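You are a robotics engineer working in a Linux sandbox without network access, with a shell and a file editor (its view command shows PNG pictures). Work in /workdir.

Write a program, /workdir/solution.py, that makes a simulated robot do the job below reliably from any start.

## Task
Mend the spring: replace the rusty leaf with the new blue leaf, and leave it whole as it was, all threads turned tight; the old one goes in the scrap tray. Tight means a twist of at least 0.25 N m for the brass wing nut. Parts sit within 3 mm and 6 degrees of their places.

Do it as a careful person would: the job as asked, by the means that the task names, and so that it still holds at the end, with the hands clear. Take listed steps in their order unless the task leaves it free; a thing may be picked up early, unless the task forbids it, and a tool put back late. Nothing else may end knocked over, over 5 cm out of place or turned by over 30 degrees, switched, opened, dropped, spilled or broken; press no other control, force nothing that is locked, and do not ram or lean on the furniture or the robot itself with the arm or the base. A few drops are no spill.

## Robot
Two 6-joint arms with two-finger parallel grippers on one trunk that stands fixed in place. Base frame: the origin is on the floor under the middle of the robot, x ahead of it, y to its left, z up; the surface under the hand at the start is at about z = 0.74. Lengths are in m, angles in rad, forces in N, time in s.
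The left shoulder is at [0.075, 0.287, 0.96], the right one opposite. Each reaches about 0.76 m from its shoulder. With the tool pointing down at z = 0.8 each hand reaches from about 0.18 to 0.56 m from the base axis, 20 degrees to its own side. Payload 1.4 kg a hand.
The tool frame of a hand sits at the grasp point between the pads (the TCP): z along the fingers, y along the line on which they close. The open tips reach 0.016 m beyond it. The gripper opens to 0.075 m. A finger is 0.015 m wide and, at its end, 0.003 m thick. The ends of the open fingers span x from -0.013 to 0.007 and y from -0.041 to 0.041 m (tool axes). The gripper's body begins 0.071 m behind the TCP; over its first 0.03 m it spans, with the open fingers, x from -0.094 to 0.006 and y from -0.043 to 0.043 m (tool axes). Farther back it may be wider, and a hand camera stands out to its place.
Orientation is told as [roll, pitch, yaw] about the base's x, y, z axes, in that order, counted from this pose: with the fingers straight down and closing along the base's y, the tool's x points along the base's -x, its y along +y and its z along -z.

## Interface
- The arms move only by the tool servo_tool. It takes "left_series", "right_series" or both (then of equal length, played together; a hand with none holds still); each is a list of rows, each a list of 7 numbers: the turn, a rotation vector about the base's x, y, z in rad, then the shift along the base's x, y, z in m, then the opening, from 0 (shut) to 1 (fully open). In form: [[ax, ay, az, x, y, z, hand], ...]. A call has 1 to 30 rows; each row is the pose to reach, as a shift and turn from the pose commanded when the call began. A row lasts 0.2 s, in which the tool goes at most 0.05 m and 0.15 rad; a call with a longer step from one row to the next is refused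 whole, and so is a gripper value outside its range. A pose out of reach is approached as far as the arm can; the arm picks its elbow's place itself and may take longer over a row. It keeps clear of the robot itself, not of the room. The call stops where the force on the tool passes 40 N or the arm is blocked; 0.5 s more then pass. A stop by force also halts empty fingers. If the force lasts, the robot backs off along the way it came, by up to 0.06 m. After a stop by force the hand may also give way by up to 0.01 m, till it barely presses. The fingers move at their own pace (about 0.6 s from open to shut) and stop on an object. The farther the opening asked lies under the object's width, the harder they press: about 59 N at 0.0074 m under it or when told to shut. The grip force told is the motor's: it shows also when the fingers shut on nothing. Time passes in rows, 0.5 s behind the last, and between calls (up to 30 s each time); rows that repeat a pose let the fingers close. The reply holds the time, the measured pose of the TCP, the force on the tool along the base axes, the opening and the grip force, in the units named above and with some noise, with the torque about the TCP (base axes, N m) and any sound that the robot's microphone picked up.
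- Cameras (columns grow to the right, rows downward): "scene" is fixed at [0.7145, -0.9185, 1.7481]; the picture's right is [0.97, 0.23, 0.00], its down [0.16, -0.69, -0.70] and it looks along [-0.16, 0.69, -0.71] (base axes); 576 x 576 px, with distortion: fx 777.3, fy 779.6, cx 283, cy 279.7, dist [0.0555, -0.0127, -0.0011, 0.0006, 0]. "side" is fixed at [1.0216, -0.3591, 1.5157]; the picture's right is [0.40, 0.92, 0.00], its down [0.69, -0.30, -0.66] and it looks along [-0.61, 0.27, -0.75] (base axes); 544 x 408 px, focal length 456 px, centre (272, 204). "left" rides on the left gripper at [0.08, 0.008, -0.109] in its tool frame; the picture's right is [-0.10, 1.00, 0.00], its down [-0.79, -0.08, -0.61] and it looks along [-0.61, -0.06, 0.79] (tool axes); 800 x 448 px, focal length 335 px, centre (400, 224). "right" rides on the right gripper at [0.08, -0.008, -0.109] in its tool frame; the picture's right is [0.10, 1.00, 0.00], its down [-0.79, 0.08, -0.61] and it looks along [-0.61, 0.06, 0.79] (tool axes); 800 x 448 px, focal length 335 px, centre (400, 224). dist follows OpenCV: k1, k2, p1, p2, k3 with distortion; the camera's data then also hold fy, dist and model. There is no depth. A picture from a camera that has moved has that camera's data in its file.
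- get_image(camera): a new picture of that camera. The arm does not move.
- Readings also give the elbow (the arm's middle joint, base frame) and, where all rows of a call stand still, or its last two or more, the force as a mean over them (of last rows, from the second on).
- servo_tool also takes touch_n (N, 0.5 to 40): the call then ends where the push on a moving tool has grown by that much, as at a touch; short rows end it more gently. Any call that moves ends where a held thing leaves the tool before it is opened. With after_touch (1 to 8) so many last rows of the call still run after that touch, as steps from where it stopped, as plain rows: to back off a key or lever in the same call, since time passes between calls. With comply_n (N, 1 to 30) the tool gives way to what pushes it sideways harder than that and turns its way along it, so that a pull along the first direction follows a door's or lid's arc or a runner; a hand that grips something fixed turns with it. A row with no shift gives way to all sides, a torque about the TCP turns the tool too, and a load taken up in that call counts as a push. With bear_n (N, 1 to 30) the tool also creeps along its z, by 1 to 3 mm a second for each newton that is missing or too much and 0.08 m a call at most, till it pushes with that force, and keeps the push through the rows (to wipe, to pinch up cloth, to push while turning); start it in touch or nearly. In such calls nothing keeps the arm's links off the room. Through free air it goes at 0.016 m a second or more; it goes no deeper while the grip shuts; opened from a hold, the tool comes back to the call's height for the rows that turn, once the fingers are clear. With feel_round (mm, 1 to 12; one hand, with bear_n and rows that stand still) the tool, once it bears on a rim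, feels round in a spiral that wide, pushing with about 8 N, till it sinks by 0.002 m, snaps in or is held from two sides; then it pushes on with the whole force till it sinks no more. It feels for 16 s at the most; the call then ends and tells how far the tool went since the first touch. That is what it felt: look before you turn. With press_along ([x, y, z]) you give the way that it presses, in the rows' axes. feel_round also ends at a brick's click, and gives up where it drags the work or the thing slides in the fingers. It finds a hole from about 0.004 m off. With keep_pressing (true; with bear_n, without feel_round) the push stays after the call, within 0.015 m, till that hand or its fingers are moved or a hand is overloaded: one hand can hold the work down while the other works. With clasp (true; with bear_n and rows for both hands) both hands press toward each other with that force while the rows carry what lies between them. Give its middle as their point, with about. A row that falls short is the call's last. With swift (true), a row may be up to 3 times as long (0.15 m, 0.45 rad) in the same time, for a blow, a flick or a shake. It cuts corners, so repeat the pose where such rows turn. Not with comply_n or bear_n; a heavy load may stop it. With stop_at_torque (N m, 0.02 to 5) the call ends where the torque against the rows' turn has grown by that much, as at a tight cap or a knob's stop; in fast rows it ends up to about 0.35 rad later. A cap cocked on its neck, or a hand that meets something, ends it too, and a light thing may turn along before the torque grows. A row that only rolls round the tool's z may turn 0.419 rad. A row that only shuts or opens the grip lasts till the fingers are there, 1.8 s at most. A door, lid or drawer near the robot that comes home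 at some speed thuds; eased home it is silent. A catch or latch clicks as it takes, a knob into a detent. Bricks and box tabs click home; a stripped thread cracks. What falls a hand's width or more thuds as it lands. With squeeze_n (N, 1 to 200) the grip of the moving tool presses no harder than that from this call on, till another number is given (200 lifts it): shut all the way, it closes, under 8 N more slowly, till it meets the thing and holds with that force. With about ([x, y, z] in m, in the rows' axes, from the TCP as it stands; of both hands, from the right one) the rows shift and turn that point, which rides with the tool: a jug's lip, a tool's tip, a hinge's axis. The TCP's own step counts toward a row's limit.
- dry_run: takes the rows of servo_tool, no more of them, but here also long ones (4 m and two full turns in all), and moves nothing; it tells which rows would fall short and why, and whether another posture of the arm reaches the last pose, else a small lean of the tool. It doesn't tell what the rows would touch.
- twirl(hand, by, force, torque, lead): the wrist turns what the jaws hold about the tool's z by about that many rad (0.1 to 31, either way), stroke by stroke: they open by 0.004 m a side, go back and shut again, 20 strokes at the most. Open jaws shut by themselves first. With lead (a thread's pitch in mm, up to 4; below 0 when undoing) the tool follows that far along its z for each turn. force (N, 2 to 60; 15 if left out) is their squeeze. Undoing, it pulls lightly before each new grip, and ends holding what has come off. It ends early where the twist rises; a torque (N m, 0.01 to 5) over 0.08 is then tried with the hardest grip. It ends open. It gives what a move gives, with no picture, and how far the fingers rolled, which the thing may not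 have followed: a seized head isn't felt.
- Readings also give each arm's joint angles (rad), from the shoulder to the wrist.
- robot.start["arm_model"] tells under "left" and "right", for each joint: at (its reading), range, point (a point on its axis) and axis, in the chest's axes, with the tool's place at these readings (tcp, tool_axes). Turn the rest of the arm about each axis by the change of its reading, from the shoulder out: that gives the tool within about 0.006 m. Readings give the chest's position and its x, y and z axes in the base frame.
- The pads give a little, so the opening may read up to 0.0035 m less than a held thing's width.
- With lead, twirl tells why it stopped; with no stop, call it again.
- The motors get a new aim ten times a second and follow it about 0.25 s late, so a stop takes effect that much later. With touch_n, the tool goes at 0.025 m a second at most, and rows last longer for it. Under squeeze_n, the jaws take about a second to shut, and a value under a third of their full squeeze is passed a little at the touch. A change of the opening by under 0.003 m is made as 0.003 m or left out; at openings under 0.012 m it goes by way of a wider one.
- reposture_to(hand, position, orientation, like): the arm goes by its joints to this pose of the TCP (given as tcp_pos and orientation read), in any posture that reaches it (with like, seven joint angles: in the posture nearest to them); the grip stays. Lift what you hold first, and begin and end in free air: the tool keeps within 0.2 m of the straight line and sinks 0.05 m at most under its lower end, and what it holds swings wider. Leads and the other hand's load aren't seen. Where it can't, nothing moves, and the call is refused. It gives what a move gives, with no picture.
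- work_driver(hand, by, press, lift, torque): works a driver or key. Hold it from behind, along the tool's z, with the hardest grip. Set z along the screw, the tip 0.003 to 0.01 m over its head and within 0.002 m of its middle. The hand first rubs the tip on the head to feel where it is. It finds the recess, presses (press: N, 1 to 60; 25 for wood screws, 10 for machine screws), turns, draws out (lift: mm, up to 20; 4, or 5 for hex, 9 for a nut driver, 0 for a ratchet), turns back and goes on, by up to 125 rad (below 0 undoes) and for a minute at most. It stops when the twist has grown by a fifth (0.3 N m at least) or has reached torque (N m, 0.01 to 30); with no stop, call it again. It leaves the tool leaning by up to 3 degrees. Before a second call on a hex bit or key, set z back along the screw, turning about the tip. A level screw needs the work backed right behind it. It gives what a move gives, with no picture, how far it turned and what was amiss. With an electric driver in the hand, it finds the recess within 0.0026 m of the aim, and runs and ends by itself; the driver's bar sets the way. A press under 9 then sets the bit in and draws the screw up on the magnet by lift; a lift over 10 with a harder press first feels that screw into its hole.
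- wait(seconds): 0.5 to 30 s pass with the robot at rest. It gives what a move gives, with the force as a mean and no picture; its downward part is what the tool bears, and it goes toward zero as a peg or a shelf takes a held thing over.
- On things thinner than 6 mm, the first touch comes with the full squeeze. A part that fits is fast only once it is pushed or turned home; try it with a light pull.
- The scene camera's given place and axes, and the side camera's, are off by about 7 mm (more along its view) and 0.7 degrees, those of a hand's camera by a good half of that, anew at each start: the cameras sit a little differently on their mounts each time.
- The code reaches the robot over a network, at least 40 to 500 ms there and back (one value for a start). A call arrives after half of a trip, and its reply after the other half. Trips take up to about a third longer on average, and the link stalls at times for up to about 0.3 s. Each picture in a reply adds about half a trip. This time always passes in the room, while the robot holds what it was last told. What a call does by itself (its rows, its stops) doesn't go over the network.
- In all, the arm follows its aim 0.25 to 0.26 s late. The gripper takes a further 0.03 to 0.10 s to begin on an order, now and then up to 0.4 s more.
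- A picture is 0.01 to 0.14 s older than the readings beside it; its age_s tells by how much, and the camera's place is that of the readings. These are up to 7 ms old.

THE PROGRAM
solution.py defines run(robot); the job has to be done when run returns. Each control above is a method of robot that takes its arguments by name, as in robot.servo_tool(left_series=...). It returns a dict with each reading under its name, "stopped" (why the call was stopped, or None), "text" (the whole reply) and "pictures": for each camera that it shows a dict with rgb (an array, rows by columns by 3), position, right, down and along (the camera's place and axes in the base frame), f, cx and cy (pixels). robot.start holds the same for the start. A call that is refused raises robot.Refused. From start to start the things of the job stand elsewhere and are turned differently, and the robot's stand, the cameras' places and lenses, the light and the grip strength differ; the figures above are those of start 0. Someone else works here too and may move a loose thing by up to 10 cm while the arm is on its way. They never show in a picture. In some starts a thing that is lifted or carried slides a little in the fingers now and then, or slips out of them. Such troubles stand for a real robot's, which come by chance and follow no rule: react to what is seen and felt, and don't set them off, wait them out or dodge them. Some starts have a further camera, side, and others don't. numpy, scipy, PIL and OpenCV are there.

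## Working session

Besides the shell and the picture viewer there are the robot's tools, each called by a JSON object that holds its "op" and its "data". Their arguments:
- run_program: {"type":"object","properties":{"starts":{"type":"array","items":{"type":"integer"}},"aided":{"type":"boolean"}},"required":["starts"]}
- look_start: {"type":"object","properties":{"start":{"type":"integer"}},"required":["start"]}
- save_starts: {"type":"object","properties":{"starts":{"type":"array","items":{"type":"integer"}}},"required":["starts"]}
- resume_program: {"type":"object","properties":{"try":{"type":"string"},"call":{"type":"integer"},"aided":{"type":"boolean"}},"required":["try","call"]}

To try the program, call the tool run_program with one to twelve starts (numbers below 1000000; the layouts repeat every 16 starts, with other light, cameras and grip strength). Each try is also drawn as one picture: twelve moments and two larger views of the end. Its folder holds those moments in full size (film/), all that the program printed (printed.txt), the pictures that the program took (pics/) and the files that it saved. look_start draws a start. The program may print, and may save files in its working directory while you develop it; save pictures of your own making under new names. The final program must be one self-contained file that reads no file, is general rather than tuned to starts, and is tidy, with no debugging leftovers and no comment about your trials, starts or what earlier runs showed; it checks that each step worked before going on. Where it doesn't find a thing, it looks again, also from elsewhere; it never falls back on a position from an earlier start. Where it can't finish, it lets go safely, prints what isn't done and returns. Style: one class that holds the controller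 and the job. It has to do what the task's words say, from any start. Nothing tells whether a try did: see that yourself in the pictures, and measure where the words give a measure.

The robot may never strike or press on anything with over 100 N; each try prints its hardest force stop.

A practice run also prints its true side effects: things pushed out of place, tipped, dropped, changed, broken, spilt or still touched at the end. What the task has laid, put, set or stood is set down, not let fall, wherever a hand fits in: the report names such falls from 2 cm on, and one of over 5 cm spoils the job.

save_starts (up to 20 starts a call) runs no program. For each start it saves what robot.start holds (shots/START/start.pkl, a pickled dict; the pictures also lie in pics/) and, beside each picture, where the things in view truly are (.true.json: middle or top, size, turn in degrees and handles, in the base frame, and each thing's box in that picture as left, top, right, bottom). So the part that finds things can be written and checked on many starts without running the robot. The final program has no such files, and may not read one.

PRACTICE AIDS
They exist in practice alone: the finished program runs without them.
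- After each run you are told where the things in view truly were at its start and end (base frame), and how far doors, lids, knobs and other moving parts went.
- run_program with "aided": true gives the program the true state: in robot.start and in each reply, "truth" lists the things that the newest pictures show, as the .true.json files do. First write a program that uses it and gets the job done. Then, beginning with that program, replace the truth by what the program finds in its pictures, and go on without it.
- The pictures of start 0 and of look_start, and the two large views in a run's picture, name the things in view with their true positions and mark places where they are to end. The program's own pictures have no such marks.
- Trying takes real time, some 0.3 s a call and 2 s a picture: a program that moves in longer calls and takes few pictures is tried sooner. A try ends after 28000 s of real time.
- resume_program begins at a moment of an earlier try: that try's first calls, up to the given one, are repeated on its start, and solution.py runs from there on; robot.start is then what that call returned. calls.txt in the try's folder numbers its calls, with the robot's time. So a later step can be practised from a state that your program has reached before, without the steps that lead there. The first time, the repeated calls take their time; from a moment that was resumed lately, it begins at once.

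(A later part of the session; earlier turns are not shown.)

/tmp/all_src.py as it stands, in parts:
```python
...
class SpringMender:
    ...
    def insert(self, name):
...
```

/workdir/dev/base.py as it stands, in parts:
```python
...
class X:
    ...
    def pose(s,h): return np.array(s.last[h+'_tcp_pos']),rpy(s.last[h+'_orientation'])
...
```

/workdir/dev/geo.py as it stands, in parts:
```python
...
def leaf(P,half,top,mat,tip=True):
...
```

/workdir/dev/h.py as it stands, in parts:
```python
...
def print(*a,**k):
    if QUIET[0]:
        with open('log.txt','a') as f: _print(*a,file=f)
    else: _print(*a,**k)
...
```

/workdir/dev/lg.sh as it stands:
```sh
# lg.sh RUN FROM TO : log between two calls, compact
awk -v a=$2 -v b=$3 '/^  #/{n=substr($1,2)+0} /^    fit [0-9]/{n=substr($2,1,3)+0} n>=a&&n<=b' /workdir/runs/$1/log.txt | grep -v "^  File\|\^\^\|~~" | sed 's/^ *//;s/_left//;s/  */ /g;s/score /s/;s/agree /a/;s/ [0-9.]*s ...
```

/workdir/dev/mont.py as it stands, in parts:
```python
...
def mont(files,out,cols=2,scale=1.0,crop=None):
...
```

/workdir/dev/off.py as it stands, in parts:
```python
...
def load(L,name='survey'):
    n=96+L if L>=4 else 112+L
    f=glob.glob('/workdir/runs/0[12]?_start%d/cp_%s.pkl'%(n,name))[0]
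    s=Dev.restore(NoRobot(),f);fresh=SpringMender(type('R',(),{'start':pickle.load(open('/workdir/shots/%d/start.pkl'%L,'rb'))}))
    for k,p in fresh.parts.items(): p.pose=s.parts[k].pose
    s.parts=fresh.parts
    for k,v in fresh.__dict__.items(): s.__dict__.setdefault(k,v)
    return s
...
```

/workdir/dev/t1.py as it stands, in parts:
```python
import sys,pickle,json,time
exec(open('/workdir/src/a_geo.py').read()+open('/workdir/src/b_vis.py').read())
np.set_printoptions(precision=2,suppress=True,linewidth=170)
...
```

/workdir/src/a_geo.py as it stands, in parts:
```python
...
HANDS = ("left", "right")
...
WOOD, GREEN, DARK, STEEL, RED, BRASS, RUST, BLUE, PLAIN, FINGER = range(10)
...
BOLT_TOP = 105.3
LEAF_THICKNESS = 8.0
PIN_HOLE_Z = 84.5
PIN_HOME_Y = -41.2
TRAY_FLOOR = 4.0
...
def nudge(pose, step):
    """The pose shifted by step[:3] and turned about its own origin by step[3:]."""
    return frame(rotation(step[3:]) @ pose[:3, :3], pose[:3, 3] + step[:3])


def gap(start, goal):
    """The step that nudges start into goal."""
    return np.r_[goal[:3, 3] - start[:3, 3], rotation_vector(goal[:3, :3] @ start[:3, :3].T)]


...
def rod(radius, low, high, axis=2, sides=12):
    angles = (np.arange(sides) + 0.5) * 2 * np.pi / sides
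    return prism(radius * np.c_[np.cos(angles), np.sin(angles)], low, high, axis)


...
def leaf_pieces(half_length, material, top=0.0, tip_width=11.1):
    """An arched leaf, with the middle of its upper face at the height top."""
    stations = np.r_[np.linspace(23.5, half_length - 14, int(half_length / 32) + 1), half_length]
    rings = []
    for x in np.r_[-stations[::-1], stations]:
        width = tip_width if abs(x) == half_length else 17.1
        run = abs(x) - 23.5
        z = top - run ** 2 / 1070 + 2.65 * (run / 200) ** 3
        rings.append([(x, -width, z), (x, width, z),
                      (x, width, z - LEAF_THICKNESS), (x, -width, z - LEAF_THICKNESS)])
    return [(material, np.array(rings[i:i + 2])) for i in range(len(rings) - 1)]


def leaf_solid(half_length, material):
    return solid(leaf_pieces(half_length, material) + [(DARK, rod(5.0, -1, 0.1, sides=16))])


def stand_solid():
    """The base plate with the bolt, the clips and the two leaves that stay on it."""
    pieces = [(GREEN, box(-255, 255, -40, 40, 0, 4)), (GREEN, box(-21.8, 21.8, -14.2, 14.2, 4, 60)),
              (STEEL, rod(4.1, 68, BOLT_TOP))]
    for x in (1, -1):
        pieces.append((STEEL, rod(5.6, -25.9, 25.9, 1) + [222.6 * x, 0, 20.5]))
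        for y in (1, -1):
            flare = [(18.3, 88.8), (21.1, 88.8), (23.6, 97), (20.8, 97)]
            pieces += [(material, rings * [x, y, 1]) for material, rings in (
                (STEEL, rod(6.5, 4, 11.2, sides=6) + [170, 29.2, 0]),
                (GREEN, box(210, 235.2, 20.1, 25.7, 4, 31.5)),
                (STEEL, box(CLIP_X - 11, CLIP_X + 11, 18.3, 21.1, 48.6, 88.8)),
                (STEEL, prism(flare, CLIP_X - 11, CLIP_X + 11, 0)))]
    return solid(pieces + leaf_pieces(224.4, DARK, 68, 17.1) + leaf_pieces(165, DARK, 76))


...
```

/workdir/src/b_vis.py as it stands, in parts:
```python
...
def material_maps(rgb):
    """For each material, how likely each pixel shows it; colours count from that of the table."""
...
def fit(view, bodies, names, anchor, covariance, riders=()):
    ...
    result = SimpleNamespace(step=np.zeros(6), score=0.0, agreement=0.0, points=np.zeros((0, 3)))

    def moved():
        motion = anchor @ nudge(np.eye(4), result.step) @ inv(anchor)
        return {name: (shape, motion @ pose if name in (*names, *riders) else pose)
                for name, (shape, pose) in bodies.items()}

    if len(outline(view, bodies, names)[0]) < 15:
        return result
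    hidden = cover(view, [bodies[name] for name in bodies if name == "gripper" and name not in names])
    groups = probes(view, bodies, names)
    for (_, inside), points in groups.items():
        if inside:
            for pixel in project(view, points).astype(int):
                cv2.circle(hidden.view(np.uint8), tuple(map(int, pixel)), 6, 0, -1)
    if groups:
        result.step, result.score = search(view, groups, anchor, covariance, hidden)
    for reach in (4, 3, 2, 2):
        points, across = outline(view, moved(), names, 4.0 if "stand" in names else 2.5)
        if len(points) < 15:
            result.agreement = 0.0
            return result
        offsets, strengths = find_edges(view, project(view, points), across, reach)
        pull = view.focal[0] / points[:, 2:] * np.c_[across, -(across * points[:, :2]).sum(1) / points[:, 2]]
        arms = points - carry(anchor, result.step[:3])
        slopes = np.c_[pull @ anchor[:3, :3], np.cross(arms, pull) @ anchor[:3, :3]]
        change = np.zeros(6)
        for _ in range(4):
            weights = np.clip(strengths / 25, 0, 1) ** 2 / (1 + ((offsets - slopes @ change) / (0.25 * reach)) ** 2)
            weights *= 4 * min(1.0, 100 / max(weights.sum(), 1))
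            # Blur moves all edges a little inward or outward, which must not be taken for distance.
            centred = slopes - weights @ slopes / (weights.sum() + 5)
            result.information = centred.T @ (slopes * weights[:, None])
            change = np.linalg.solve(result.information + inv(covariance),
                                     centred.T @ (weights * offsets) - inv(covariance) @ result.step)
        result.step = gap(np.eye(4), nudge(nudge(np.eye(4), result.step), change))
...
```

```bash
cd /workdir; sh dev/lg.sh 022_start4 196 310 | grep -v "stand n"; sh dev/lg.sh 022_start3 166 177
```

```text
#196 t521 l -> (-8 0 118) off [-0.9 -1.2 2.4 | -0.01 -0.08 -0.07] F [2. 1. 1.] M [-0.06 0.06 0.01] w 52.8 
fit 197 rusty leaf n 200 s0.99 a0.85 [-1.1 0.2 0.6 | -0.35 -0.10 0.12]
meas rusty leaf True (-1.1 0.2 84.6 | -0.3 -0.1 0.1) 
#198 t524 l -> (-9 0 95) off [-0.0 0.2 0.4 | 0.10 -0.06 0.08] F [-0. -0. 2.] M [-0.02 0.04 0.02] w 52.8 
#199 open left 0 -> 34.7 f 56
#200 t528 l -> (-10 0 130) off [-3.8 -4.3 -1.6 | -1.28 0.80 -0.23] F [-0. -0. -8.] M [-0.01 -0.01 -0.02] w 34.7 
#201 t532 l -> (247 -136 76) off [-8.9 -3.3 -3.9 | -0.20 1.90 0.02] F [-10. -2. -4.] M [-0.02 0.08 -0.03] w 34.7 
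fit 202 rusty leaf n 263 s0.86 a0.66 [-0.9 -0.4 0.0 | 1.73 -0.17 -0.25]
meas rusty leaf True (246.1 -139.0 61.0 | -1.1 2.8 0.9) in hand (0.5 -0.4 12.5 | -178.5 -39.8 -179.7)
fit 202 tray n 1012 s0.91 a0.53 [3.2 -1.2 2.0 | -0.27 0.09 2.01]
meas tray True (273.3 -136.9 2.0 | -0.3 0.1 1.8) 
#203 t536 l -> (252 -137 68) off [-5.3 0.2 -1.6 | -0.11 1.56 -0.12] F [-10. -1. -3.] M [-0.03 0.02 -0.01] w 34.7 
#204 t538 l -> (252 -137 39) off [-4.0 -0.5 0.9 | -0.06 1.04 0.33] F [-1. -0. -3.] M [ 0.01 0.15 -0.03] w 34.7 
#205 t539 l -> (252 -137 39) off [-3.4 -0.4 -0.5 | -0.20 0.74 0.17] F [-3. 0. -3.] M [-0.01 0.09 -0.01] w 34.7 
#206 t541 l -> (252 -137 30) off [-0.8 -0.1 5.8 | 0.12 0.07 0.11] F [-5. 0. 4.] M [-0.06 0.23 0.03] w 34.7 
#207 open left 53 -> 52.7 f 0
#208 t544 l -> (257 -136 74) off [3.6 0.9 0.7 | 0.11 -1.02 0.02] F [ 1. 0. -1.] M [ 0.01 -0.05 -0.01] w 52.7 
fit 209 rusty leaf n 185 s0.69 a0.49 [0.1 -2.6 -0.0 | -0.14 0.21 -0.08]
meas rusty leaf True (258.7 -139.9 21.4 | -0.1 0.2 1.9) 
== checkpoint 7 call 209
=== step 7 put on the blue leaf
#211 t554 l -> (-201 110 92) off [-0.1 5.7 -0.1 | 0.93 0.01 0.18] F [ 0. 1. -1.] M [-0.03 0.01 -0.01] w 52.7 
fit 212 blue leaf n 242 s0.92 a0.82 [2.8 -1.5 0.3 | 0.04 0.10 -0.28]
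meas blue leaf True (-196.0 107.2 17.7 | 0.0 0.1 -15.6) 
#213 t556 l -> (-198 108 46) off [0.4 4.4 0.9 | 1.07 -0.24 -0.05] F [1. 0. 2.] M [0. 0. 0.01] w 52.7 
#214 t558 l -> (-198 108 46) off [-0.4 0.3 -1.3 | 0.01 -0.00 -0.04] F [-1. -2. 1.] M [ 0.03 -0.06 -0.02] w 52.7 
fit 215 blue leaf n 296 s0.88 a0.68 [-0.2 0.2 0.5 | 0.11 0.05 0.32]
meas blue leaf True (-196.2 107.5 17.9 | 0.1 0.0 -15.3) 
#216 t561 l -> (-198 108 22) off [0.4 3.1 -0.5 | 0.59 -0.17 0.09] F [-1. -1. 1.] M [ 0. 0. -0.04] w 52.7 
#217 t562 l -> (-198 108 22) off [0.3 0.8 -1.0 | 0.03 -0.04 -0.03] F [-1. 0. 0.] M [0.02 0.01 0.02] w 52.7 
#218 open left 0 -> 34.9 f 55
#219 t567 l -> (-198 108 56) off [1.0 1.8 -0.6 | 0.19 -0.14 -0.15] F [-0. 1. -7.] M [ 0.04 -0.01 -0.05] w 34.9 
#221 t575 l -> (2 -45 132) off [5.9 1.4 1.5 | 0.54 -1.09 0.05] F [-0. -0. -3.] M [-0.03 0.05 -0.02] w 34.9 
fit 222 blue leaf n 243 s0.77 a0.91 [1.2 -0.1 2.7 | 0.16 -1.54 -0.18]
meas blue leaf True (4.3 -43.4 132.6 | -0.5 -0.4 179.9) in hand (3.4 0.1 0.8 | -179.8 1.5 0.2)
#223 t579 l -> (3 -0 119) off [0.8 -0.2 0.2 | 0.40 -0.35 0.16] F [-4. -2. -6.] M [0.01 0.05 0.03] w 34.9 
fit 224 blue leaf n 242 s0.85 a0.77 [-0.7 0.2 -0.1 | 0.13 0.61 0.17]
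meas blue leaf True (1.9 -0.6 118.2 | -0.4 1.2 179.9) in hand (2.8 -0.1 1.0 | -179.7 0.9 0.0)
#225 t582 l -> (3 0 119) off [1.4 0.1 0.0 | 0.13 -0.76 0.02] F [-2. -1. -5.] M [0.02 0.01 0.03] w 34.9 
#226 t583 l -> (3 0 119) off [1.5 1.2 -0.8 | -0.01 -0.25 -0.27] F [-1. -1. -5.] M [-0.03 -0.01 0.06] w 34.9 
#227 t585 l -> (3 0 119) off [1.4 0.8 -0.8 | 0.05 -0.25 -0.09] F [ 2. 1. -4.] M [-0.04 0.06 -0.01] w 34.9 
#228 t586 l -> (3 0 119) off [1.1 0.3 -0.5 | 0.05 -0.25 -0.20] F [ 3. 2. -5.] M [-0.04 -0.01 0.01] w 34.9 
#229 t588 l -> (3 0 119) off [-0.4 0.3 -0.4 | 0.07 0.26 0.21] F [-1. 0. -5.] M [-0.04 -0.05 -0.01] w 34.9 
#230 t591 l -> (3 0 103) off [1.8 1.7 12.5 | 0.52 -0.50 0.21] F [4. 2. 4.] M [-0.06 0.09 -0.01] w 34.9 
fit 231 blue leaf n 242 s0.83 a0.80 [0.1 -0.0 -0.1 | 0.01 -0.06 -0.00]
meas blue leaf True (1.9 1.7 114.4 | -0.6 0.4 -179.7) in hand (2.9 -0.0 1.1 | -179.7 1.0 0.0)
#232 t593 l -> (3 0 119) off [-0.3 -0.2 -1.8 | 0.03 0.15 0.19] F [ 2. 1. -6.] M [0.01 0.04 0.02] w 34.9 
fit 233 blue leaf n 242 s0.84 a0.81 [0.3 0.0 0.4 | -0.90 -0.29 -0.07]
meas blue leaf True (-0.4 0.3 116.5 | -1.0 -0.3 -179.8) in hand (3.2 -0.1 0.7 | 179.4 1.2 0.1)
#234 t596 l -> (3 0 119) off [0.4 0.0 0.2 | -0.01 -0.16 -0.11] F [-4. -3. -6.] M [0.05 0.01 0.03] w 34.9 
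#235 t599 l -> (3 0 103) off [3.4 1.9 12.2 | 0.55 -1.02 -0.09] F [4. 2. 3.] M [-0.06 0.07 0.01] w 34.9 
fit 236 blue leaf n 241 s0.83 a0.83 [0.2 -0.1 0.3 | 0.12 0.07 0.02]
meas blue leaf True (2.9 2.0 115.0 | -0.4 1.1 179.9) in hand (3.4 0.0 0.4 | 179.5 1.2 0.1)
#237 t602 l -> (3 0 119) off [0.1 0.0 -1.3 | -0.04 -0.20 -0.19] F [-2. -2. -6.] M [-0.03 -0.03 0.01] w 34.9 
fit 238 blue leaf n 242 s0.84 a0.74 [-0.4 0.2 -0.6 | -1.72 0.04 -0.04]
meas blue leaf True (0.3 0.2 116.3 | -1.8 0.3 179.9) in hand (3.0 -0.2 1.0 | 177.8 1.1 0.1)
#239 t604 l -> (4 0 119) off [0.4 -0.6 0.6 | 0.28 -0.50 -0.01] F [-3. -3. -5.] M [ 0.02 -0.05 0.03] w 34.9 
#240 t607 l -> (4 0 103) off [3.0 1.1 12.0 | 0.41 -0.88 -0.01] F [4. 2. 4.] M [0.04 0.11 0.02] w 34.9 
fit 241 blue leaf n 241 s0.85 a0.74 [0.6 -0.3 0.7 | 3.51 -1.01 0.07]
meas blue leaf True (3.7 1.7 115.0 | 3.1 -0.1 -179.9) in hand (3.6 0.1 0.2 | -178.7 2.1 0.0)
#242 t610 l -> (4 -0 119) off [0.1 1.4 -1.9 | -0.24 0.37 -0.05] F [ 3. 3. -5.] M [-0.06 0. -0.06] w 34.9 
fit 243 blue leaf n 241 s0.82 a0.72 [-0.1 -0.0 -0.0 | -0.43 1.00 -0.05]
meas blue leaf True (-0.0 2.3 115.9 | -0.2 0.5 -179.9) in hand (3.5 0.1 0.2 | -179.1 1.1 0.1)
#244 t613 l -> (2 -0 119) off [-1.7 0.1 0.4 | -0.09 -0.04 -0.05] F [ 2. 1. -8.] M [-0.06 -0.01 -0.01] w 34.9 
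#245 t614 l -> (2 -0 119) off [0.4 0.5 1.7 | 0.09 -0.31 -0.10] F [-2. -1. -6.] M [-0.02 -0.01 -0.03] w 34.9 
#246 t616 l -> (2 -0 119) off [0.5 0.1 2.0 | 0.03 -0.20 -0.10] F [-2. -0. -4.] M [-0.04 0.01 -0.05] w 34.9 
#247 t618 l -> (2 -0 119) off [1.1 -0.2 1.9 | 0.40 -0.12 0.33] F [-3. -2. -4.] M [-0.06 0. -0.04] w 34.9 
#248 t619 l -> (2 -0 119) off [0.6 0.8 1.6 | 0.41 -0.17 0.32] F [-2. -0. -4.] M [-0.01 0.05 0.02] w 34.9 
#249 t621 l -> (2 -0 119) off [0.0 0.1 -0.2 | 0.07 -0.02 0.02] F [ 0. -2. -4.] M [-0.04 0.04 0.03] w 34.9 
#250 t623 l -> (2 -0 103) off [1.8 1.3 12.0 | 0.31 -0.39 0.02] F [2. 2. 3.] M [-0.08 0.02 0.03] w 34.9 
fit 251 blue leaf n 241 s0.81 a0.76 [-0.4 0.1 -0.6 | -0.20 0.08 0.06]
meas blue leaf True (0.9 1.0 113.8 | -0.4 0.5 -180.0) in hand (3.1 -0.0 0.9 | -179.3 1.1 0.0)
#252 t626 l -> (3 0 119) off [-1.5 -0.7 -2.2 | -0.02 0.26 -0.06] F [-3. -2. -6.] M [0.02 0.03 0.05] w 34.9 
#253 t628 l -> (3 0 119) off [0.3 0.1 -0.1 | -0.01 -0.03 0.00] F [-5. -2. -6.] M [0.01 0.01 0.02] w 34.9 
fit 254 blue leaf n 242 s0.85 a0.74 [0.0 0.0 -0.0 | -0.48 -0.10 -0.01]
meas blue leaf True (0.5 0.4 118.2 | -0.6 0.0 179.9) in hand (3.1 -0.1 0.9 | -179.8 1.2 0.0)
#255 t630 l -> (3 -1 119) off [1.0 0.5 0.1 | 0.17 -0.14 -0.07] F [-2. -1. -5.] M [ 0.03 -0.02 0.04] w 34.9 
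#256 t632 l -> (3 -1 119) off [0.3 -0.7 0.3 | -0.45 -0.07 -0.03] F [-2. -2. -5.] M [-0.01 0.03 0.03] w 34.9 
#257 t635 l -> (3 -1 103) off [2.7 0.5 11.8 | 0.07 -0.53 -0.13] F [3. 1. 2.] M [ 0.01 0.02 -0.04] w 34.9 
fit 258 blue leaf n 243 s0.84 a0.78 [0.3 0.1 0.3 | 1.13 -0.23 0.04]
meas blue leaf True (2.1 -1.2 114.5 | 1.2 0.4 179.9) in hand (3.4 -0.1 0.6 | -178.7 1.4 -0.0)
#259 t638 l -> (3 0 119) off [0.9 0.8 -2.7 | -0.24 0.13 -0.08] F [ 3. 2. -5.] M [-0.07 0.04 -0.04] w 34.9 
#260 t639 l -> (3 0 119) off [0.9 0.8 -2.3 | 0.05 0.15 -0.18] F [ 4. 3. -5.] M [-0.05 0.04 -0.02] w 34.9 
#261 t641 l -> (3 0 119) off [1.1 0.8 -0.8 | 0.16 0.10 -0.18] F [ 4. 2. -5.] M [-0.01 0.01 -0.06] w 34.9 
fit 262 blue leaf n 240 s0.82 a0.79 [-0.3 -0.1 -0.2 | -0.99 0.56 -0.06]
meas blue leaf True (1.3 1.7 116.8 | -1.3 0.5 179.9) in hand (3.1 -0.0 0.8 | -179.7 0.8 0.0)
#263 t644 l -> (3 1 119) off [0.7 -0.9 3.2 | 0.17 -0.36 0.12] F [-3. -2. -6.] M [ 0.01 -0. 0. ] w 34.9 
#264 t645 l -> (3 1 119) off [-0.2 -0.8 1.8 | -0.08 -0.09 0.23] F [-3. -3. -5.] M [-0.02 0.02 0.04] w 34.9 
#265 t647 l -> (3 1 119) off [2.3 1.7 1.3 | 0.24 -0.63 -0.00] F [ 0. 0. -5.] M [-0.03 0.06 0.01] w 34.9 
#266 t648 l -> (3 1 119) off [0.4 0.2 0.8 | -0.07 -0.08 -0.01] F [ 1. 1. -4.] M [-0.01 0.05 0.03] w 34.9 
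#267 t651 l -> (3 1 103) off [1.4 1.0 11.6 | 0.11 -0.45 -0.00] F [4. 1. 2.] M [-0.08 0.07 0.04] w 34.9 
fit 268 blue leaf n 242 s0.83 a0.79 [-0.1 0.1 -0.3 | -0.92 -0.49 -0.07]
meas blue leaf True (1.5 1.6 113.6 | -1.0 -0.1 179.8) in hand (3.0 -0.1 1.1 | 179.4 1.3 0.1)
#269 t654 l -> (3 0 120) off [-1.3 -2.1 -2.7 | -0.15 0.48 -0.11] F [ 0. -1. -7.] M [0. 0.03 0.01] w 34.9 
#270 t656 l -> (3 0 120) off [-0.4 -0.8 -1.1 | -0.15 0.36 0.00] F [-2. -1. -6.] M [ 0.03 -0.01 0.03] w 34.9 
fit 271 blue leaf n 243 s0.85 a0.79 [0.4 0.1 0.7 | 1.61 0.98 0.10]
meas blue leaf True (-0.9 -0.2 117.9 | 1.7 0.7 -180.0) in hand (3.4 -0.2 0.5 | -179.0 0.4 -0.0)
#272 t658 l -> (5 -1 119) off [-0.0 0.6 1.0 | -0.05 -0.05 -0.15] F [-3. -0. -6.] M [-0.05 0.01 -0.05] w 34.9 
#273 t661 l -> (5 -1 103) off [2.0 1.9 12.2 | 0.78 -0.76 -0.11] F [3. 2. 2.] M [-0.11 0.02 -0.01] w 34.9 
fit 274 blue leaf n 242 s0.82 a0.84 [-0.3 -0.2 -0.3 | -0.01 -0.34 0.03]
meas blue leaf True (3.4 1.3 114.0 | -0.8 0.3 -179.9) in hand (3.1 -0.0 0.8 | -179.0 0.7 -0.0)
#275 t664 l -> (3 -0 119) off [-1.2 -1.2 -3.0 | -0.29 0.33 0.04] F [ 2. 1. -7.] M [-0.01 0.04 0.02] w 34.9 
#276 t666 l -> (3 -0 119) off [-1.4 -1.0 -2.0 | -0.29 0.44 0.04] F [ 0. -0. -7.] M [ 0.01 -0. 0.01] w 34.9 
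#277 t667 l -> (3 -0 119) off [-0.7 -0.5 -1.6 | -0.22 0.22 0.04] F [ 2. 1. -7.] M [-0.04 0.04 0.03] w 34.9 
fit 278 blue leaf n 242 s0.84 a0.72 [0.2 0.0 0.4 | -0.19 0.19 -0.08]
meas blue leaf True (-0.8 -0.6 116.8 | -0.0 -0.0 179.9) in hand (3.3 -0.0 0.5 | -179.2 0.5 0.1)
#279 t670 l -> (2 1 119) off [-0.3 -0.8 -0.9 | 0.03 -0.00 0.02] F [ 1. -0. -8.] M [-0.04 0.01 0.05] w 34.9 
#280 t672 l -> (2 1 119) off [1.1 0.4 1.9 | 0.16 -0.17 0.14] F [ 1. 1. -6.] M [-0.01 -0.01 0. ] w 34.9 
#281 t673 l -> (2 1 119) off [1.3 1.0 2.0 | 0.17 -0.29 0.13] F [ 7. 2. -5.] M [-0.05 0.04 0.04] w 34.9 
#282 t675 l -> (2 1 119) off [0.2 0.3 -0.1 | 0.04 -0.12 0.02] F [ 5. 3. -5.] M [-0.02 0.05 0.01] w 34.9 
#283 t677 l -> (2 1 103) off [1.6 2.2 12.3 | 0.48 -0.75 0.04] F [ 1. -1. -0.] M [0.02 0.01 0.07] w 34.9 
fit 284 blue leaf n 241 s0.82 a0.73 [0.5 -0.0 0.6 | -1.01 -0.50 -0.04]
meas blue leaf True (-0.4 3.0 115.0 | -1.5 0.3 179.9) in hand (3.8 -0.0 -0.1 | 179.8 1.0 0.1)
#285 t680 l -> (4 0 118) off [0.0 0.6 2.7 | 0.05 -0.09 -0.01] F [-3. -3. -4.] M [0.03 0.01 0.03] w 34.9 
#286 t682 l -> (4 0 118) off [0.7 0.4 1.9 | -0.07 -0.10 -0.02] F [-2. -2. -5.] M [0.01 0.02 0.04] w 34.9 
fit 287 blue leaf n 242 s0.84 a0.84 [-0.5 -0.0 -0.7 | -0.75 0.02 0.01]
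meas blue leaf True (0.8 1.1 119.3 | -0.9 0.1 -179.9) in hand (3.3 0.0 0.6 | 179.1 1.0 0.1)
#288 t684 l -> (5 1 119) off [0.2 -0.3 0.8 | 0.29 -0.26 0.20] F [-3. -2. -5.] M [0.03 0.01 0.04] w 34.9 
#289 t687 l -> (5 1 103) off [1.7 1.5 11.9 | 0.47 -0.68 -0.09] F [4. 0. 3.] M [0.02 0.1 0.01] w 34.9 
fit 290 blue leaf n 242 s0.84 a0.81 [-0.1 0.0 -0.0 | -0.21 -0.09 -0.03]
meas blue leaf True (3.1 2.6 114.2 | -0.6 0.6 179.9) in hand (3.2 -0.0 0.7 | 178.9 1.1 0.1)
#291 t690 l -> (3 0 119) off [-0.0 0.0 -2.7 | -0.19 -0.04 -0.16] F [ 1. 0. -7.] M [0.02 0.01 0.05] w 34.9 
#292 t692 l -> (3 0 119) off [-0.8 -0.1 -1.7 | -0.31 0.28 -0.16] F [-1. -1. -7.] M [ 0.02 -0.01 0.01] w 34.9 
fit 293 blue leaf n 244 s0.82 a0.84 [0.8 -0.0 1.0 | 2.23 -1.03 0.10]
meas blue leaf True (-1.8 0.4 117.5 | 2.4 -1.3 179.9) in hand (4.0 -0.0 -0.4 | -178.9 2.1 0.0)
#294 t694 l -> (3 -1 118) off [1.3 1.7 0.5 | 0.02 0.29 -0.21] F [ 3. 2. -6.] M [-0.07 0. -0.05] w 34.9 
#295 t696 l -> (3 -1 118) off [1.1 0.5 0.6 | 0.20 -0.09 0.10] F [ 0. 1. -6.] M [-0.05 0.04 -0.04] w 34.9 
#296 t698 l -> (3 -1 118) off [0.3 0.5 0.7 | 0.20 -0.09 0.10] F [ 4. 2. -5.] M [0. 0.06 0.02] w 34.9 
#297 t700 l -> (3 -1 102) off [0.5 0.2 4.0 | 0.52 -0.52 0.02] F [-0. 1. -4.] M [-0.05 0.05 0. ] w 34.9 
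fit 298 blue leaf n 242 s0.85 a0.62 [0.7 -0.1 0.6 | -0.49 2.05 -0.09]
meas blue leaf True (-1.8 -0.1 106.4 | -1.1 2.6 -179.9) in hand (4.6 0.1 -1.0 | -179.4 0.0 0.1)
#299 t703 l -> (5 -0 89) off [-1.9 -0.6 1.9 | -0.24 0.05 0.01] F [-4. -2. -4.] M [-0.06 -0.07 0.01] w 34.9 
#300 t705 l -> (5 -0 80) off [-1.4 -0.5 10.7 | -0.01 0.00 -0.02] F [-0. 2. 7.] M [-0.25 -0.01 0.01] w 34.9 
#301 open left 53 -> 52.9 f 0
#302 t708 l -> (5 1 120) off [-1.3 -0.2 -0.6 | -0.12 0.53 -0.03] F [-1. 1. -1.] M [-0. -0.06 -0.03] w 52.9 
fit 303 blue leaf n 277 s0.93 a0.83 [-1.8 -0.6 -4.7 | -1.30 -0.82 -0.06]
meas blue leaf True (0.4 0.2 87.0 | -1.3 -0.8 179.9) 
Traceback (most recent call last):
step();s.checkpoint(str(k+1));_print('%d:#%d/%ds/%dcpu'%(k,s.robot.n,time.time()-t,time.process_time()-c),end=' ')
require(near(part.pose, goal, 2.5, 3), f"the {name} doesn't sit in its place")
raise RuntimeError(trouble)
RuntimeError: the blue leaf doesn't sit in its place

#166 t418 l -> (-3 0 103) off [-0.7 -0.2 -1.5 | -0.29 0.06 0.05] F [ 0. 0. -1.] M [ 0.01 -0. -0.02] w 53.3 
#167 t419 l -> (-3 0 103) off [0.3 0.2 -0.8 | -0.12 -0.11 0.04] F [ 2. 1. -1.] M [ 0.06 -0.02 -0.02] w 53.3 
#168 open left 0 -> 34.8 f 58
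#169 t423 l -> (-2 -0 137) off [-1.0 -2.0 -0.9 | -0.41 0.27 0.25] F [ 0. -0. -5.] M [-0. -0.03 -0.04] w 34.8 
#170 t426 l -> (-16 -108 47) off [-0.5 -0.7 1.8 | 0.01 -0.02 0.25] F [-1. 0. -1.] M [-0.05 0.08 -0.03] w 34.8 
fit 171 stand n 590 s0.83 a0.47 [0.7 -0.7 -0.4 | 0.67 0.38 0.40]
fit 171 short leaf n 221 s0.93 a0.86 [-0.6 0.1 1.6 | -0.23 0.07 0.03]
meas short leaf True (-16.0 -107.9 39.7 | -0.9 -0.2 -0.2) in hand (1.5 0.1 8.8 | 179.8 -18.2 180.0)
#172 t428 l -> (-15 -108 26) off [-0.3 -0.2 1.3 | -0.15 0.23 -0.10] F [-1. 1. -2.] M [-0.04 0.04 -0.02] w 34.8 
#173 t430 l -> (-15 -108 17) off [-2.3 -1.0 5.3 | -0.19 0.81 -0.05] F [-1. 1. 8.] M [-0.19 0.1 -0.08] w 34.8 
#174 open left 53 -> 52.8 f 0
#175 t433 l -> (-18 -109 58) off [1.4 0.7 1.3 | 0.31 -0.39 0.04] F [ 1. 0. -1.] M [-0.03 0.01 -0.01] w 52.8 
fit 176 stand n 535 s0.82 a0.66 [0.3 2.0 -1.2 | 0.19 0.07 -0.30]
fit 176 short leaf n 200 s0.96 a0.27 [2.2 -1.6 0.3 | -0.05 0.17 0.22]
meas short leaf False (-16.4 -109.0 11.2 | 0.0 0.0 -0.0) 
fit 176 short leaf n 200 s0.96 a0.26 [2.2 0.6 0.3 | -0.06 0.18 0.17]
meas short leaf False (-16.4 -111.2 11.2 | 0.0 0.0 0.0) 
Traceback (most recent call last):
step();s.checkpoint(str(k+1));_print('%d:#%d/%ds/%dcpu'%(k,s.robot.n,time.time()-t,time.process_time()-c),end=' ')
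self.put_aside(name)
self.lay(hand, goal)
self.set_down(hand, goal)
self.sight(hand, name, 10)
require(seen, f"the {name} is not where it was")
raise RuntimeError(trouble)
RuntimeError: the short leaf is not where it was
```

```bash
cd /workdir; sh dev/lg.sh 022_start11 205 265 | grep  "meas\|103)\|102)" | cut -c1-130; python - <<'E'
import cv2,numpy as np,sys
sys.path.insert(0,'dev');from mont import mont
ims=[]
for f in ['022_start4/ov_222','022_start4/ov_224','022_start4/ov_231','022_start3/ov_176','022_start11/ov_263','022_start4/ov_303']:
    im=cv2.imread('runs/'+f+'_left.jpg');ims.append(im[0:896,400:1200])
mont(ims,'view/a.png',3,.8)
E
```

```text
meas blue leaf True (3.7 -43.1 131.6 | -0.3 0.3 179.8) in hand (4.4 0.2 1.3 | -179.2 0.5 0.1)
meas blue leaf True (1.1 0.4 117.4 | -0.6 0.1 180.0) in hand (3.7 0.3 1.7 | -179.7 0.4 0.0)
meas blue leaf True (3.4 2.3 115.1 | -0.1 0.7 -180.0) in hand (3.7 0.2 2.0 | -179.4 0.3 0.1)
meas blue leaf True (0.5 -0.2 116.8 | 0.1 -0.0 -179.9) in hand (3.7 0.3 1.7 | -179.5 0.3 0.0)
meas blue leaf True (3.7 2.4 115.3 | -0.5 0.6 -179.8) in hand (3.6 0.3 2.1 | -179.1 0.3 -0.1)
meas blue leaf True (-0.1 -0.3 116.6 | -0.4 -0.1 -180.0) in hand (3.6 0.2 2.0 | -179.5 0.3 0.0)
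meas blue leaf True (4.3 1.0 115.7 | -1.0 0.7 -180.0) in hand (3.7 0.3 1.8 | -179.7 0.4 0.0)
meas blue leaf True (-0.0 -1.1 116.8 | -0.1 -0.2 -179.8) in hand (2.9 0.3 2.2 | -179.6 0.4 -0.0)
meas blue leaf True (0.9 2.8 115.5 | -0.8 0.5 179.9) in hand (3.7 0.2 1.8 | -179.9 0.4 0.1)
meas blue leaf True (-1.0 -0.3 117.9 | 0.0 -0.1 -179.8) in hand (3.5 0.3 2.0 | -179.8 0.3 -0.0)
meas blue leaf True (3.8 0.7 115.5 | -0.8 0.7 -179.9) in hand (3.7 0.2 1.9 | -179.8 0.3 0.0)
meas blue leaf True (-0.6 -0.5 117.0 | -0.2 -0.1 -179.8) in hand (3.8 0.3 1.8 | -179.9 0.4 0.0)
meas blue leaf True (2.7 2.9 115.2 | -0.9 0.4 -179.6) in hand (3.6 0.2 2.0 | 179.7 0.3 -0.0)
meas blue leaf True (-1.6 -0.9 117.0 | 0.3 -0.6 180.0) in hand (3.8 0.3 2.0 | -180.0 0.3 -0.0)
meas blue leaf True (4.4 0.1 115.8 | -0.5 0.6 179.9) in hand (3.8 0.3 1.7 | -179.6 0.4 0.0)
meas blue leaf True (-0.8 -1.5 116.7 | -0.4 -0.2 -179.8) in hand (3.7 0.3 2.3 | 179.8 0.2 -0.1)
meas blue leaf True (0.6 3.1 115.6 | -0.5 0.4 180.0) in hand (3.8 0.2 1.7 | 180.0 0.4 0.0)
meas blue leaf True (-0.5 -0.0 116.8 | 0.6 0.1 179.8) in hand (3.6 0.2 1.9 | -179.3 0.3 0.1)
meas blue leaf False (4.0 3.4 114.6 | -0.2 0.8 179.9) in hand (3.6 0.2 1.9 | -179.3 0.3 0.1)
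meas blue leaf False (4.0 3.4 114.6 | -0.2 0.8 179.9) in hand (3.6 0.2 1.9 | -179.3 0.3 0.1)
self.measure_held(hand)
require(any(self.measure(view, name, axes.T @ spread((slide, 0.7, slide), (1.5, tip, 2.5)) @ axes)
```

View /workdir/view/a.png

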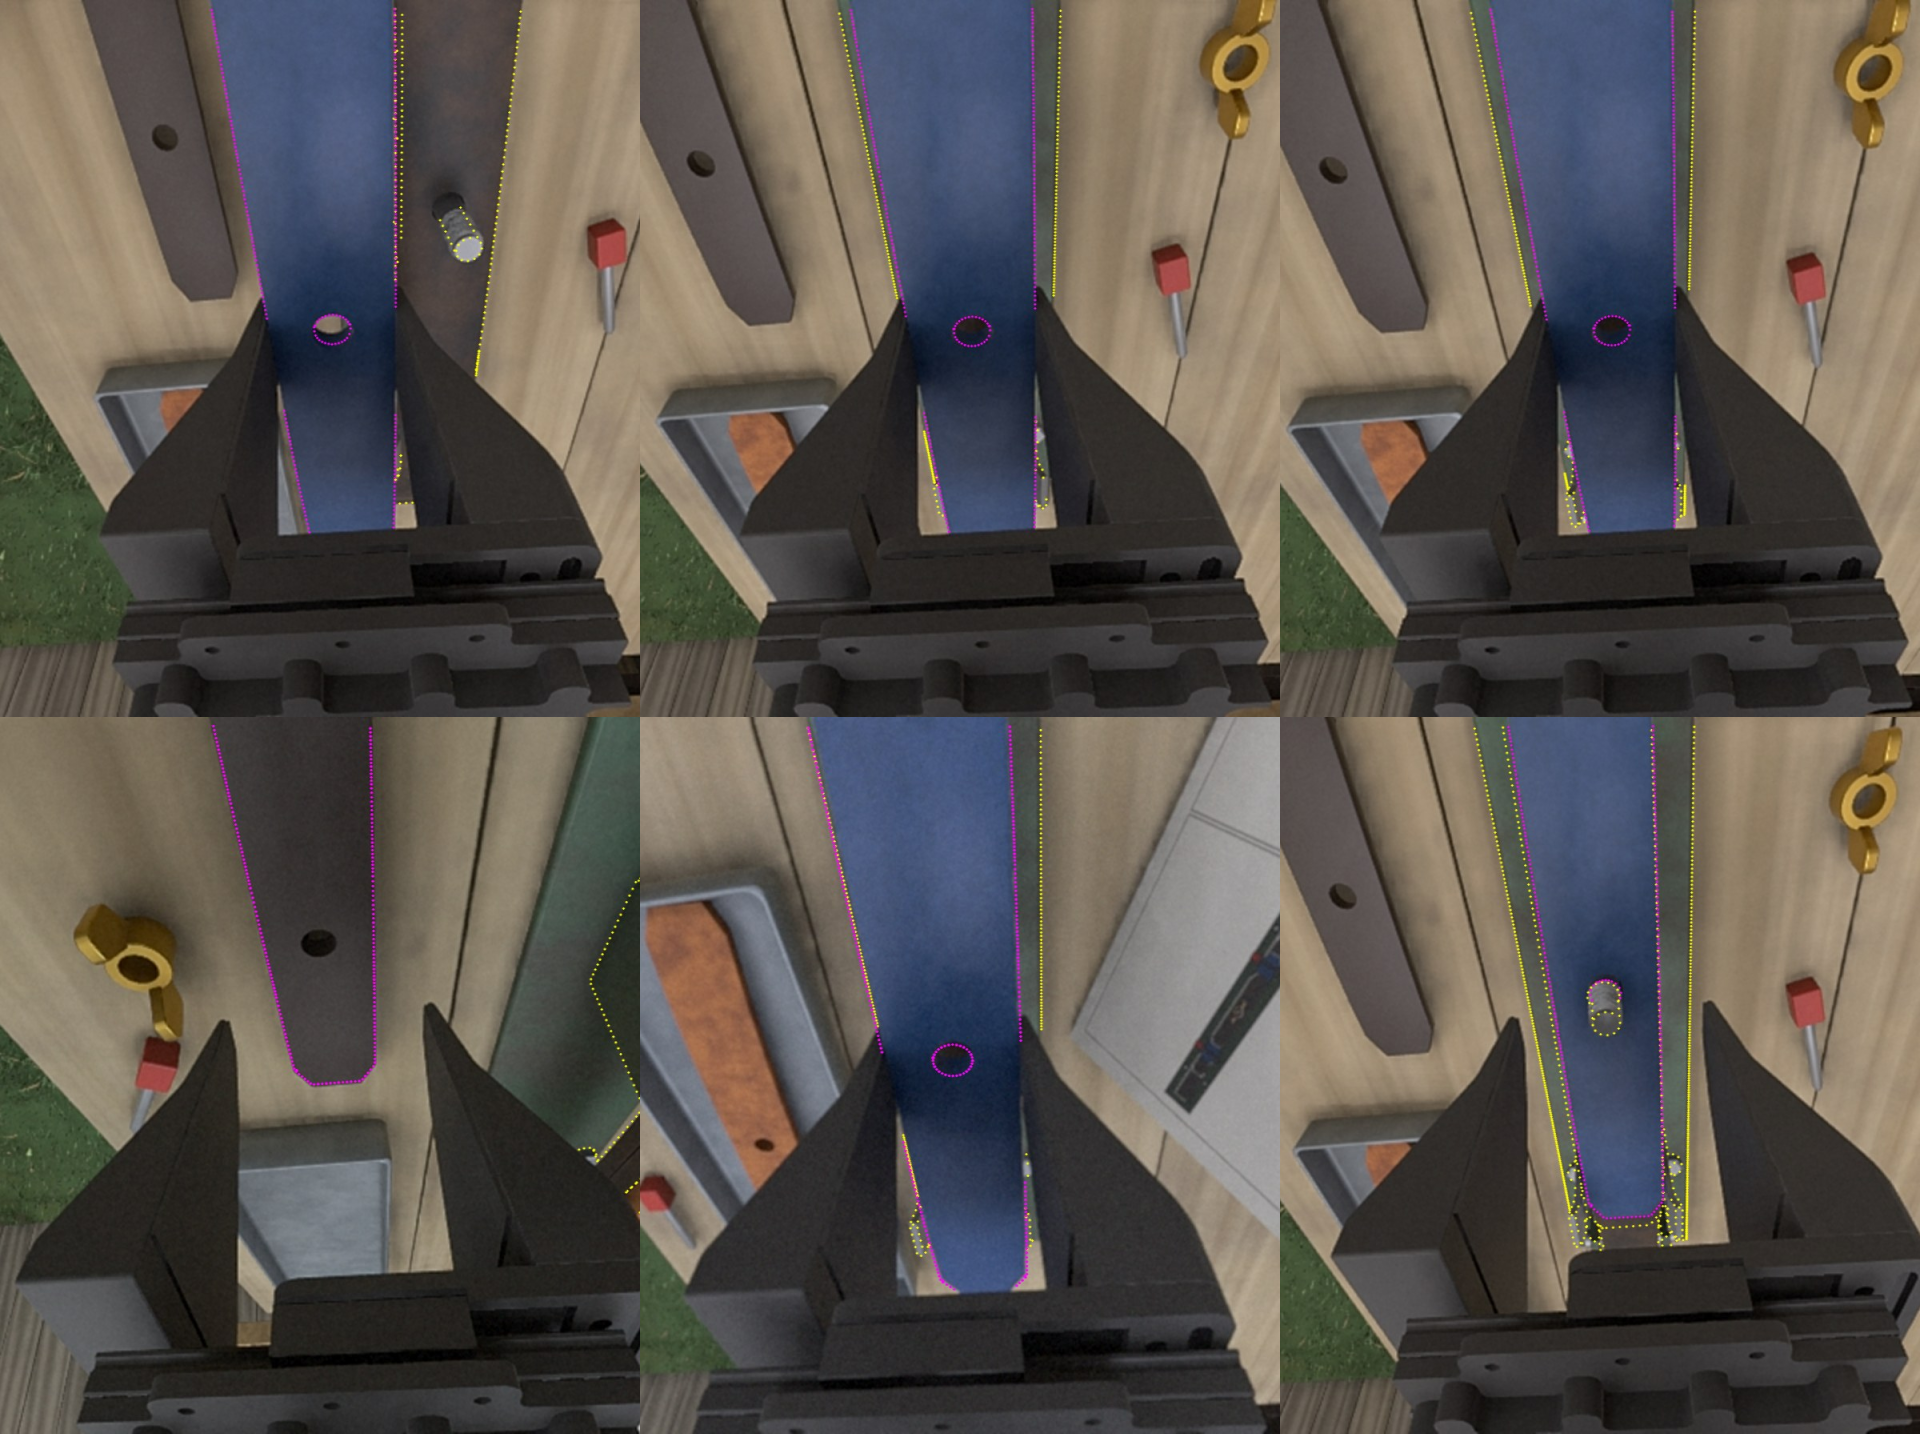

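```bash
cd /workdir; python - <<'E'
s=open('src/b_vis.py').read()
old=s[s.index("        change = np.zeros(6)\n"):s.index("    return result\n\n\ndef plan_view")]
s=s.replace(old,'''        misfit = offsets
        for _ in range(4):
            weights = np.clip(strengths / 25, 0, 1) ** 2 / (1 + (misfit / (0.25 * reach)) ** 2)
            weights *= 4 * min(1.0, 100 / max(weights.sum(), 1))
            # Blur moves all edges a little inward or outward, which must not be taken for distance.
            shares = weights / (weights.sum() + 5)
            centred = slopes - shares @ slopes
            result.information = centred.T @ (slopes * weights[:, None])
            change = np.linalg.solve(result.information + inv(covariance),
                                     centred.T @ (weights * offsets) - inv(covariance) @ result.step)
            misfit = offsets - shares @ offsets - centred @ change
        result.step = gap(np.eye(4), nudge(nudge(np.eye(4), result.step), change))
        result.points, result.bias = points, shares @ (offsets - slopes @ change)
        result.agreement = np.mean((np.abs(misfit) < 0.8) & (strengths > 10))
''')
open('src/b_vis.py','w').write(s)
s=open('src/a_geo.py').read()
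s=s.replace("width = tip_width if abs(x) == half_length else 17.1","width = tip_width if abs(x) == half_length else LEAF_HALF_WIDTH")
s=s.replace("LEAF_THICKNESS = 8.0\n","LEAF_THICKNESS = 8.0\nLEAF_HALF_WIDTH = 17.1\n").replace("leaf_pieces(224.4, DARK, 68, 17.1)","leaf_pieces(224.4, DARK, 68, LEAF_HALF_WIDTH)")
s=s.replace("[(DARK, rod(5.0, -1, 0.1, sides=16))]","[(PLAIN, rod(4.8, -1, 0.1, sides=16))]")
open('src/a_geo.py','w').write(s)
E
cat >> dev/off.py <<'E'
def stored(f):
    v,b,name,cov=pickle.load(open(f,'rb'));v=SimpleNamespace(**v);v.maps=material_maps(v.rgb);v.shade=np.sqrt(v.rgb.astype(np.float32)+4)*16;del v.tag
    return v,b,name,cov
E
cat > dev/o7.py <<'E'
from off import *
import h
for f in sorted(glob.glob('/workdir/runs/022_*/m_*leaf.pkl')):
    v,b,name,cov=stored(f);P=v.pose@b[name][1]
    if v.camera not in HANDS: continue
    k=int(f.split('/m_')[1][:3])
    if k>226 and k<300: continue
    out=[]
    for w in (17.1,17.5):
        h.LEAF_HALF_WIDTH=w;b[name]=(leaf_solid(85 if 'short' in name else 130,{'s':DARK,'r':RUST,'b':BLUE}[name[0]]),b[name][1])
        r=h._fit(v,b,[name],b[name][1],cov)
        out.append('bias %5.2f a%.2f s%.2f z %.1f'%(r.bias,r.agreement,r.score,(P@nudge(np.eye(4),r.step))[2,3]))
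    print(f[18:-8],'d%.0f z0 %.1f'%(norm(b[name][1][:3,3]),P[2,3]),*out,sep=' | ')
E
cd dev; python o7.py
```

```text
start11/m_015_left_blue | d200 z0 17.4 | bias  0.26 a0.85 s0.93 z 17.4 | bias -0.34 a0.85 s0.93 z 17.4
start11/m_017_left_blue | d154 z0 17.4 | bias  0.17 a0.74 s0.88 z 17.4 | bias -0.57 a0.74 s0.88 z 17.4
start11/m_027_left_blue | d165 z0 17.4 | bias  0.33 a0.96 s0.99 z 17.4 | bias -0.50 a0.95 s0.99 z 17.3
start11/m_175_left_short | d163 z0 92.0 | bias -0.15 a0.89 s0.97 z 92.1 | bias -0.71 a0.89 s0.96 z 91.2
start11/m_180_left_short | d144 z0 37.5 | bias -0.04 a0.88 s0.95 z 37.9 | bias -0.49 a0.87 s0.95 z 36.7
start11/m_185_left_short | d174 z0 11.2 | bias  0.53 a0.93 s0.96 z 11.7 | bias -0.17 a0.98 s0.97 z 11.2
start11/m_187_left_rusty | d161 z0 84.0 | bias  0.08 a0.96 s0.99 z 84.4 | bias -0.39 a0.95 s0.99 z 83.2
start11/m_192_left_rusty | d146 z0 70.6 | bias -0.57 a0.90 s0.98 z 72.0 | bias -0.82 a0.91 s0.99 z 70.2
start11/m_198_left_rusty | d172 z0 21.4 | bias  0.08 a0.95 s0.99 z 21.6 | bias -0.66 a0.93 s0.98 z 21.3
start11/m_201_left_blue | d201 z0 17.4 | bias  0.38 a0.92 s0.99 z 17.6 | bias -0.26 a0.93 s0.99 z 17.5
start11/m_203_left_blue | d159 z0 17.4 | bias  0.44 a0.86 s0.99 z 17.7 | bias -0.31 a0.90 s0.99 z 17.6
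start11/m_209_left_blue | d140 z0 128.0 | bias -0.09 a0.79 s0.96 z 129.9 | bias -0.53 a0.77 s0.95 z 129.0
start11/m_211_left_blue | d136 z0 117.9 | bias -0.66 a0.86 s0.98 z 117.6 | bias -0.48 a0.77 s0.98 z 115.5
start11/m_215_left_blue | d137 z0 115.4 | bias -0.56 a0.82 s0.98 z 115.4 | bias -0.76 a0.81 s0.98 z 113.8
start11/m_217_left_blue | d137 z0 116.6 | bias -0.71 a0.86 s0.98 z 117.1 | bias -0.32 a0.76 s0.98 z 114.6
start11/m_222_left_blue | d137 z0 115.7 | bias -0.67 a0.79 s0.98 z 116.1 | bias -0.16 a0.76 s0.98 z 113.3
start11/m_224_left_blue | d137 z0 116.5 | bias -0.55 a0.78 s0.98 z 116.9 | bias -0.61 a0.78 s0.98 z 115.1
start3/m_161_left_short | d164 z0 92.0 | bias  0.11 a0.97 s0.97 z 91.9 | bias -0.40 a0.97 s0.96 z 90.9
start3/m_171_left_short | d146 z0 38.1 | bias -0.49 a0.85 s0.95 z 40.0 | bias -1.05 a0.69 s0.95 z 40.2
start3/m_176_left_short | d171 z0 11.2 | bias  0.91 a0.89 s0.97 z 11.7 | bias  0.18 a0.95 s0.98 z 11.4
start4/m_005_left_blue | d371 z0 17.4 | bias -0.02 a0.96 s0.98 z 17.4 | bias -0.32 a0.98 s0.98 z 17.6
start4/m_015_left_blue | d192 z0 17.4 | bias  0.07 a0.99 s1.00 z 17.4 | bias -0.54 a1.00 s1.00 z 17.4
start4/m_017_left_blue | d144 z0 17.4 | bias -0.22 a1.00 s0.99 z 17.4 | bias -0.84 a0.94 s0.98 z 17.3
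start4/m_031_left_blue | d155 z0 17.4 | bias  0.41 a0.99 s1.00 z 17.5 | bias -0.44 a0.98 s0.99 z 17.3
start4/m_178_left_short | d174 z0 92.0 | bias  0.03 a0.96 s0.97 z 92.1 | bias -0.56 a0.94 s0.97 z 91.3
start4/m_190_left_short | d154 z0 37.4 | bias  0.33 a0.83 s0.94 z 37.6 | bias -0.23 a0.83 s0.94 z 36.7
start4/m_195_left_short | d183 z0 11.2 | bias  0.39 a0.96 s0.97 z 11.5 | bias -0.34 a0.95 s0.97 z 11.5
start4/m_197_left_rusty | d165 z0 84.0 | bias -0.40 a0.93 s0.99 z 84.6 | bias -0.88 a0.91 s0.99 z 84.0
start4/m_202_left_rusty | d158 z0 60.9 | bias -0.76 a0.92 s0.99 z 60.8 | bias -0.47 a0.78 s0.99 z 59.8
start4/m_209_left_rusty | d163 z0 21.4 | bias  0.85 a0.39 s0.94 z 21.3 | bias  1.55 a0.54 s0.96 z 21.9
start4/m_212_left_blue | d212 z0 17.4 | bias  0.47 a0.96 s1.00 z 17.5 | bias -0.14 a0.95 s0.99 z 17.4
start4/m_215_left_blue | d168 z0 17.4 | bias  0.50 a0.88 s0.99 z 18.0 | bias -0.21 a0.95 s0.99 z 17.7
start4/m_222_left_blue | d148 z0 130.0 | bias -0.04 a0.87 s0.96 z 132.7 | bias  0.36 a0.83 s0.96 z 128.9
start4/m_224_left_blue | d145 z0 118.3 | bias -0.30 a0.87 s0.98 z 118.0 | bias -0.42 a0.82 s0.98 z 115.8
start4/m_303_left_blue | d167 z0 91.7 | bias -0.49 a0.88 s0.99 z 87.5 | bias -0.84 a0.85 s0.98 z 86.1
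```

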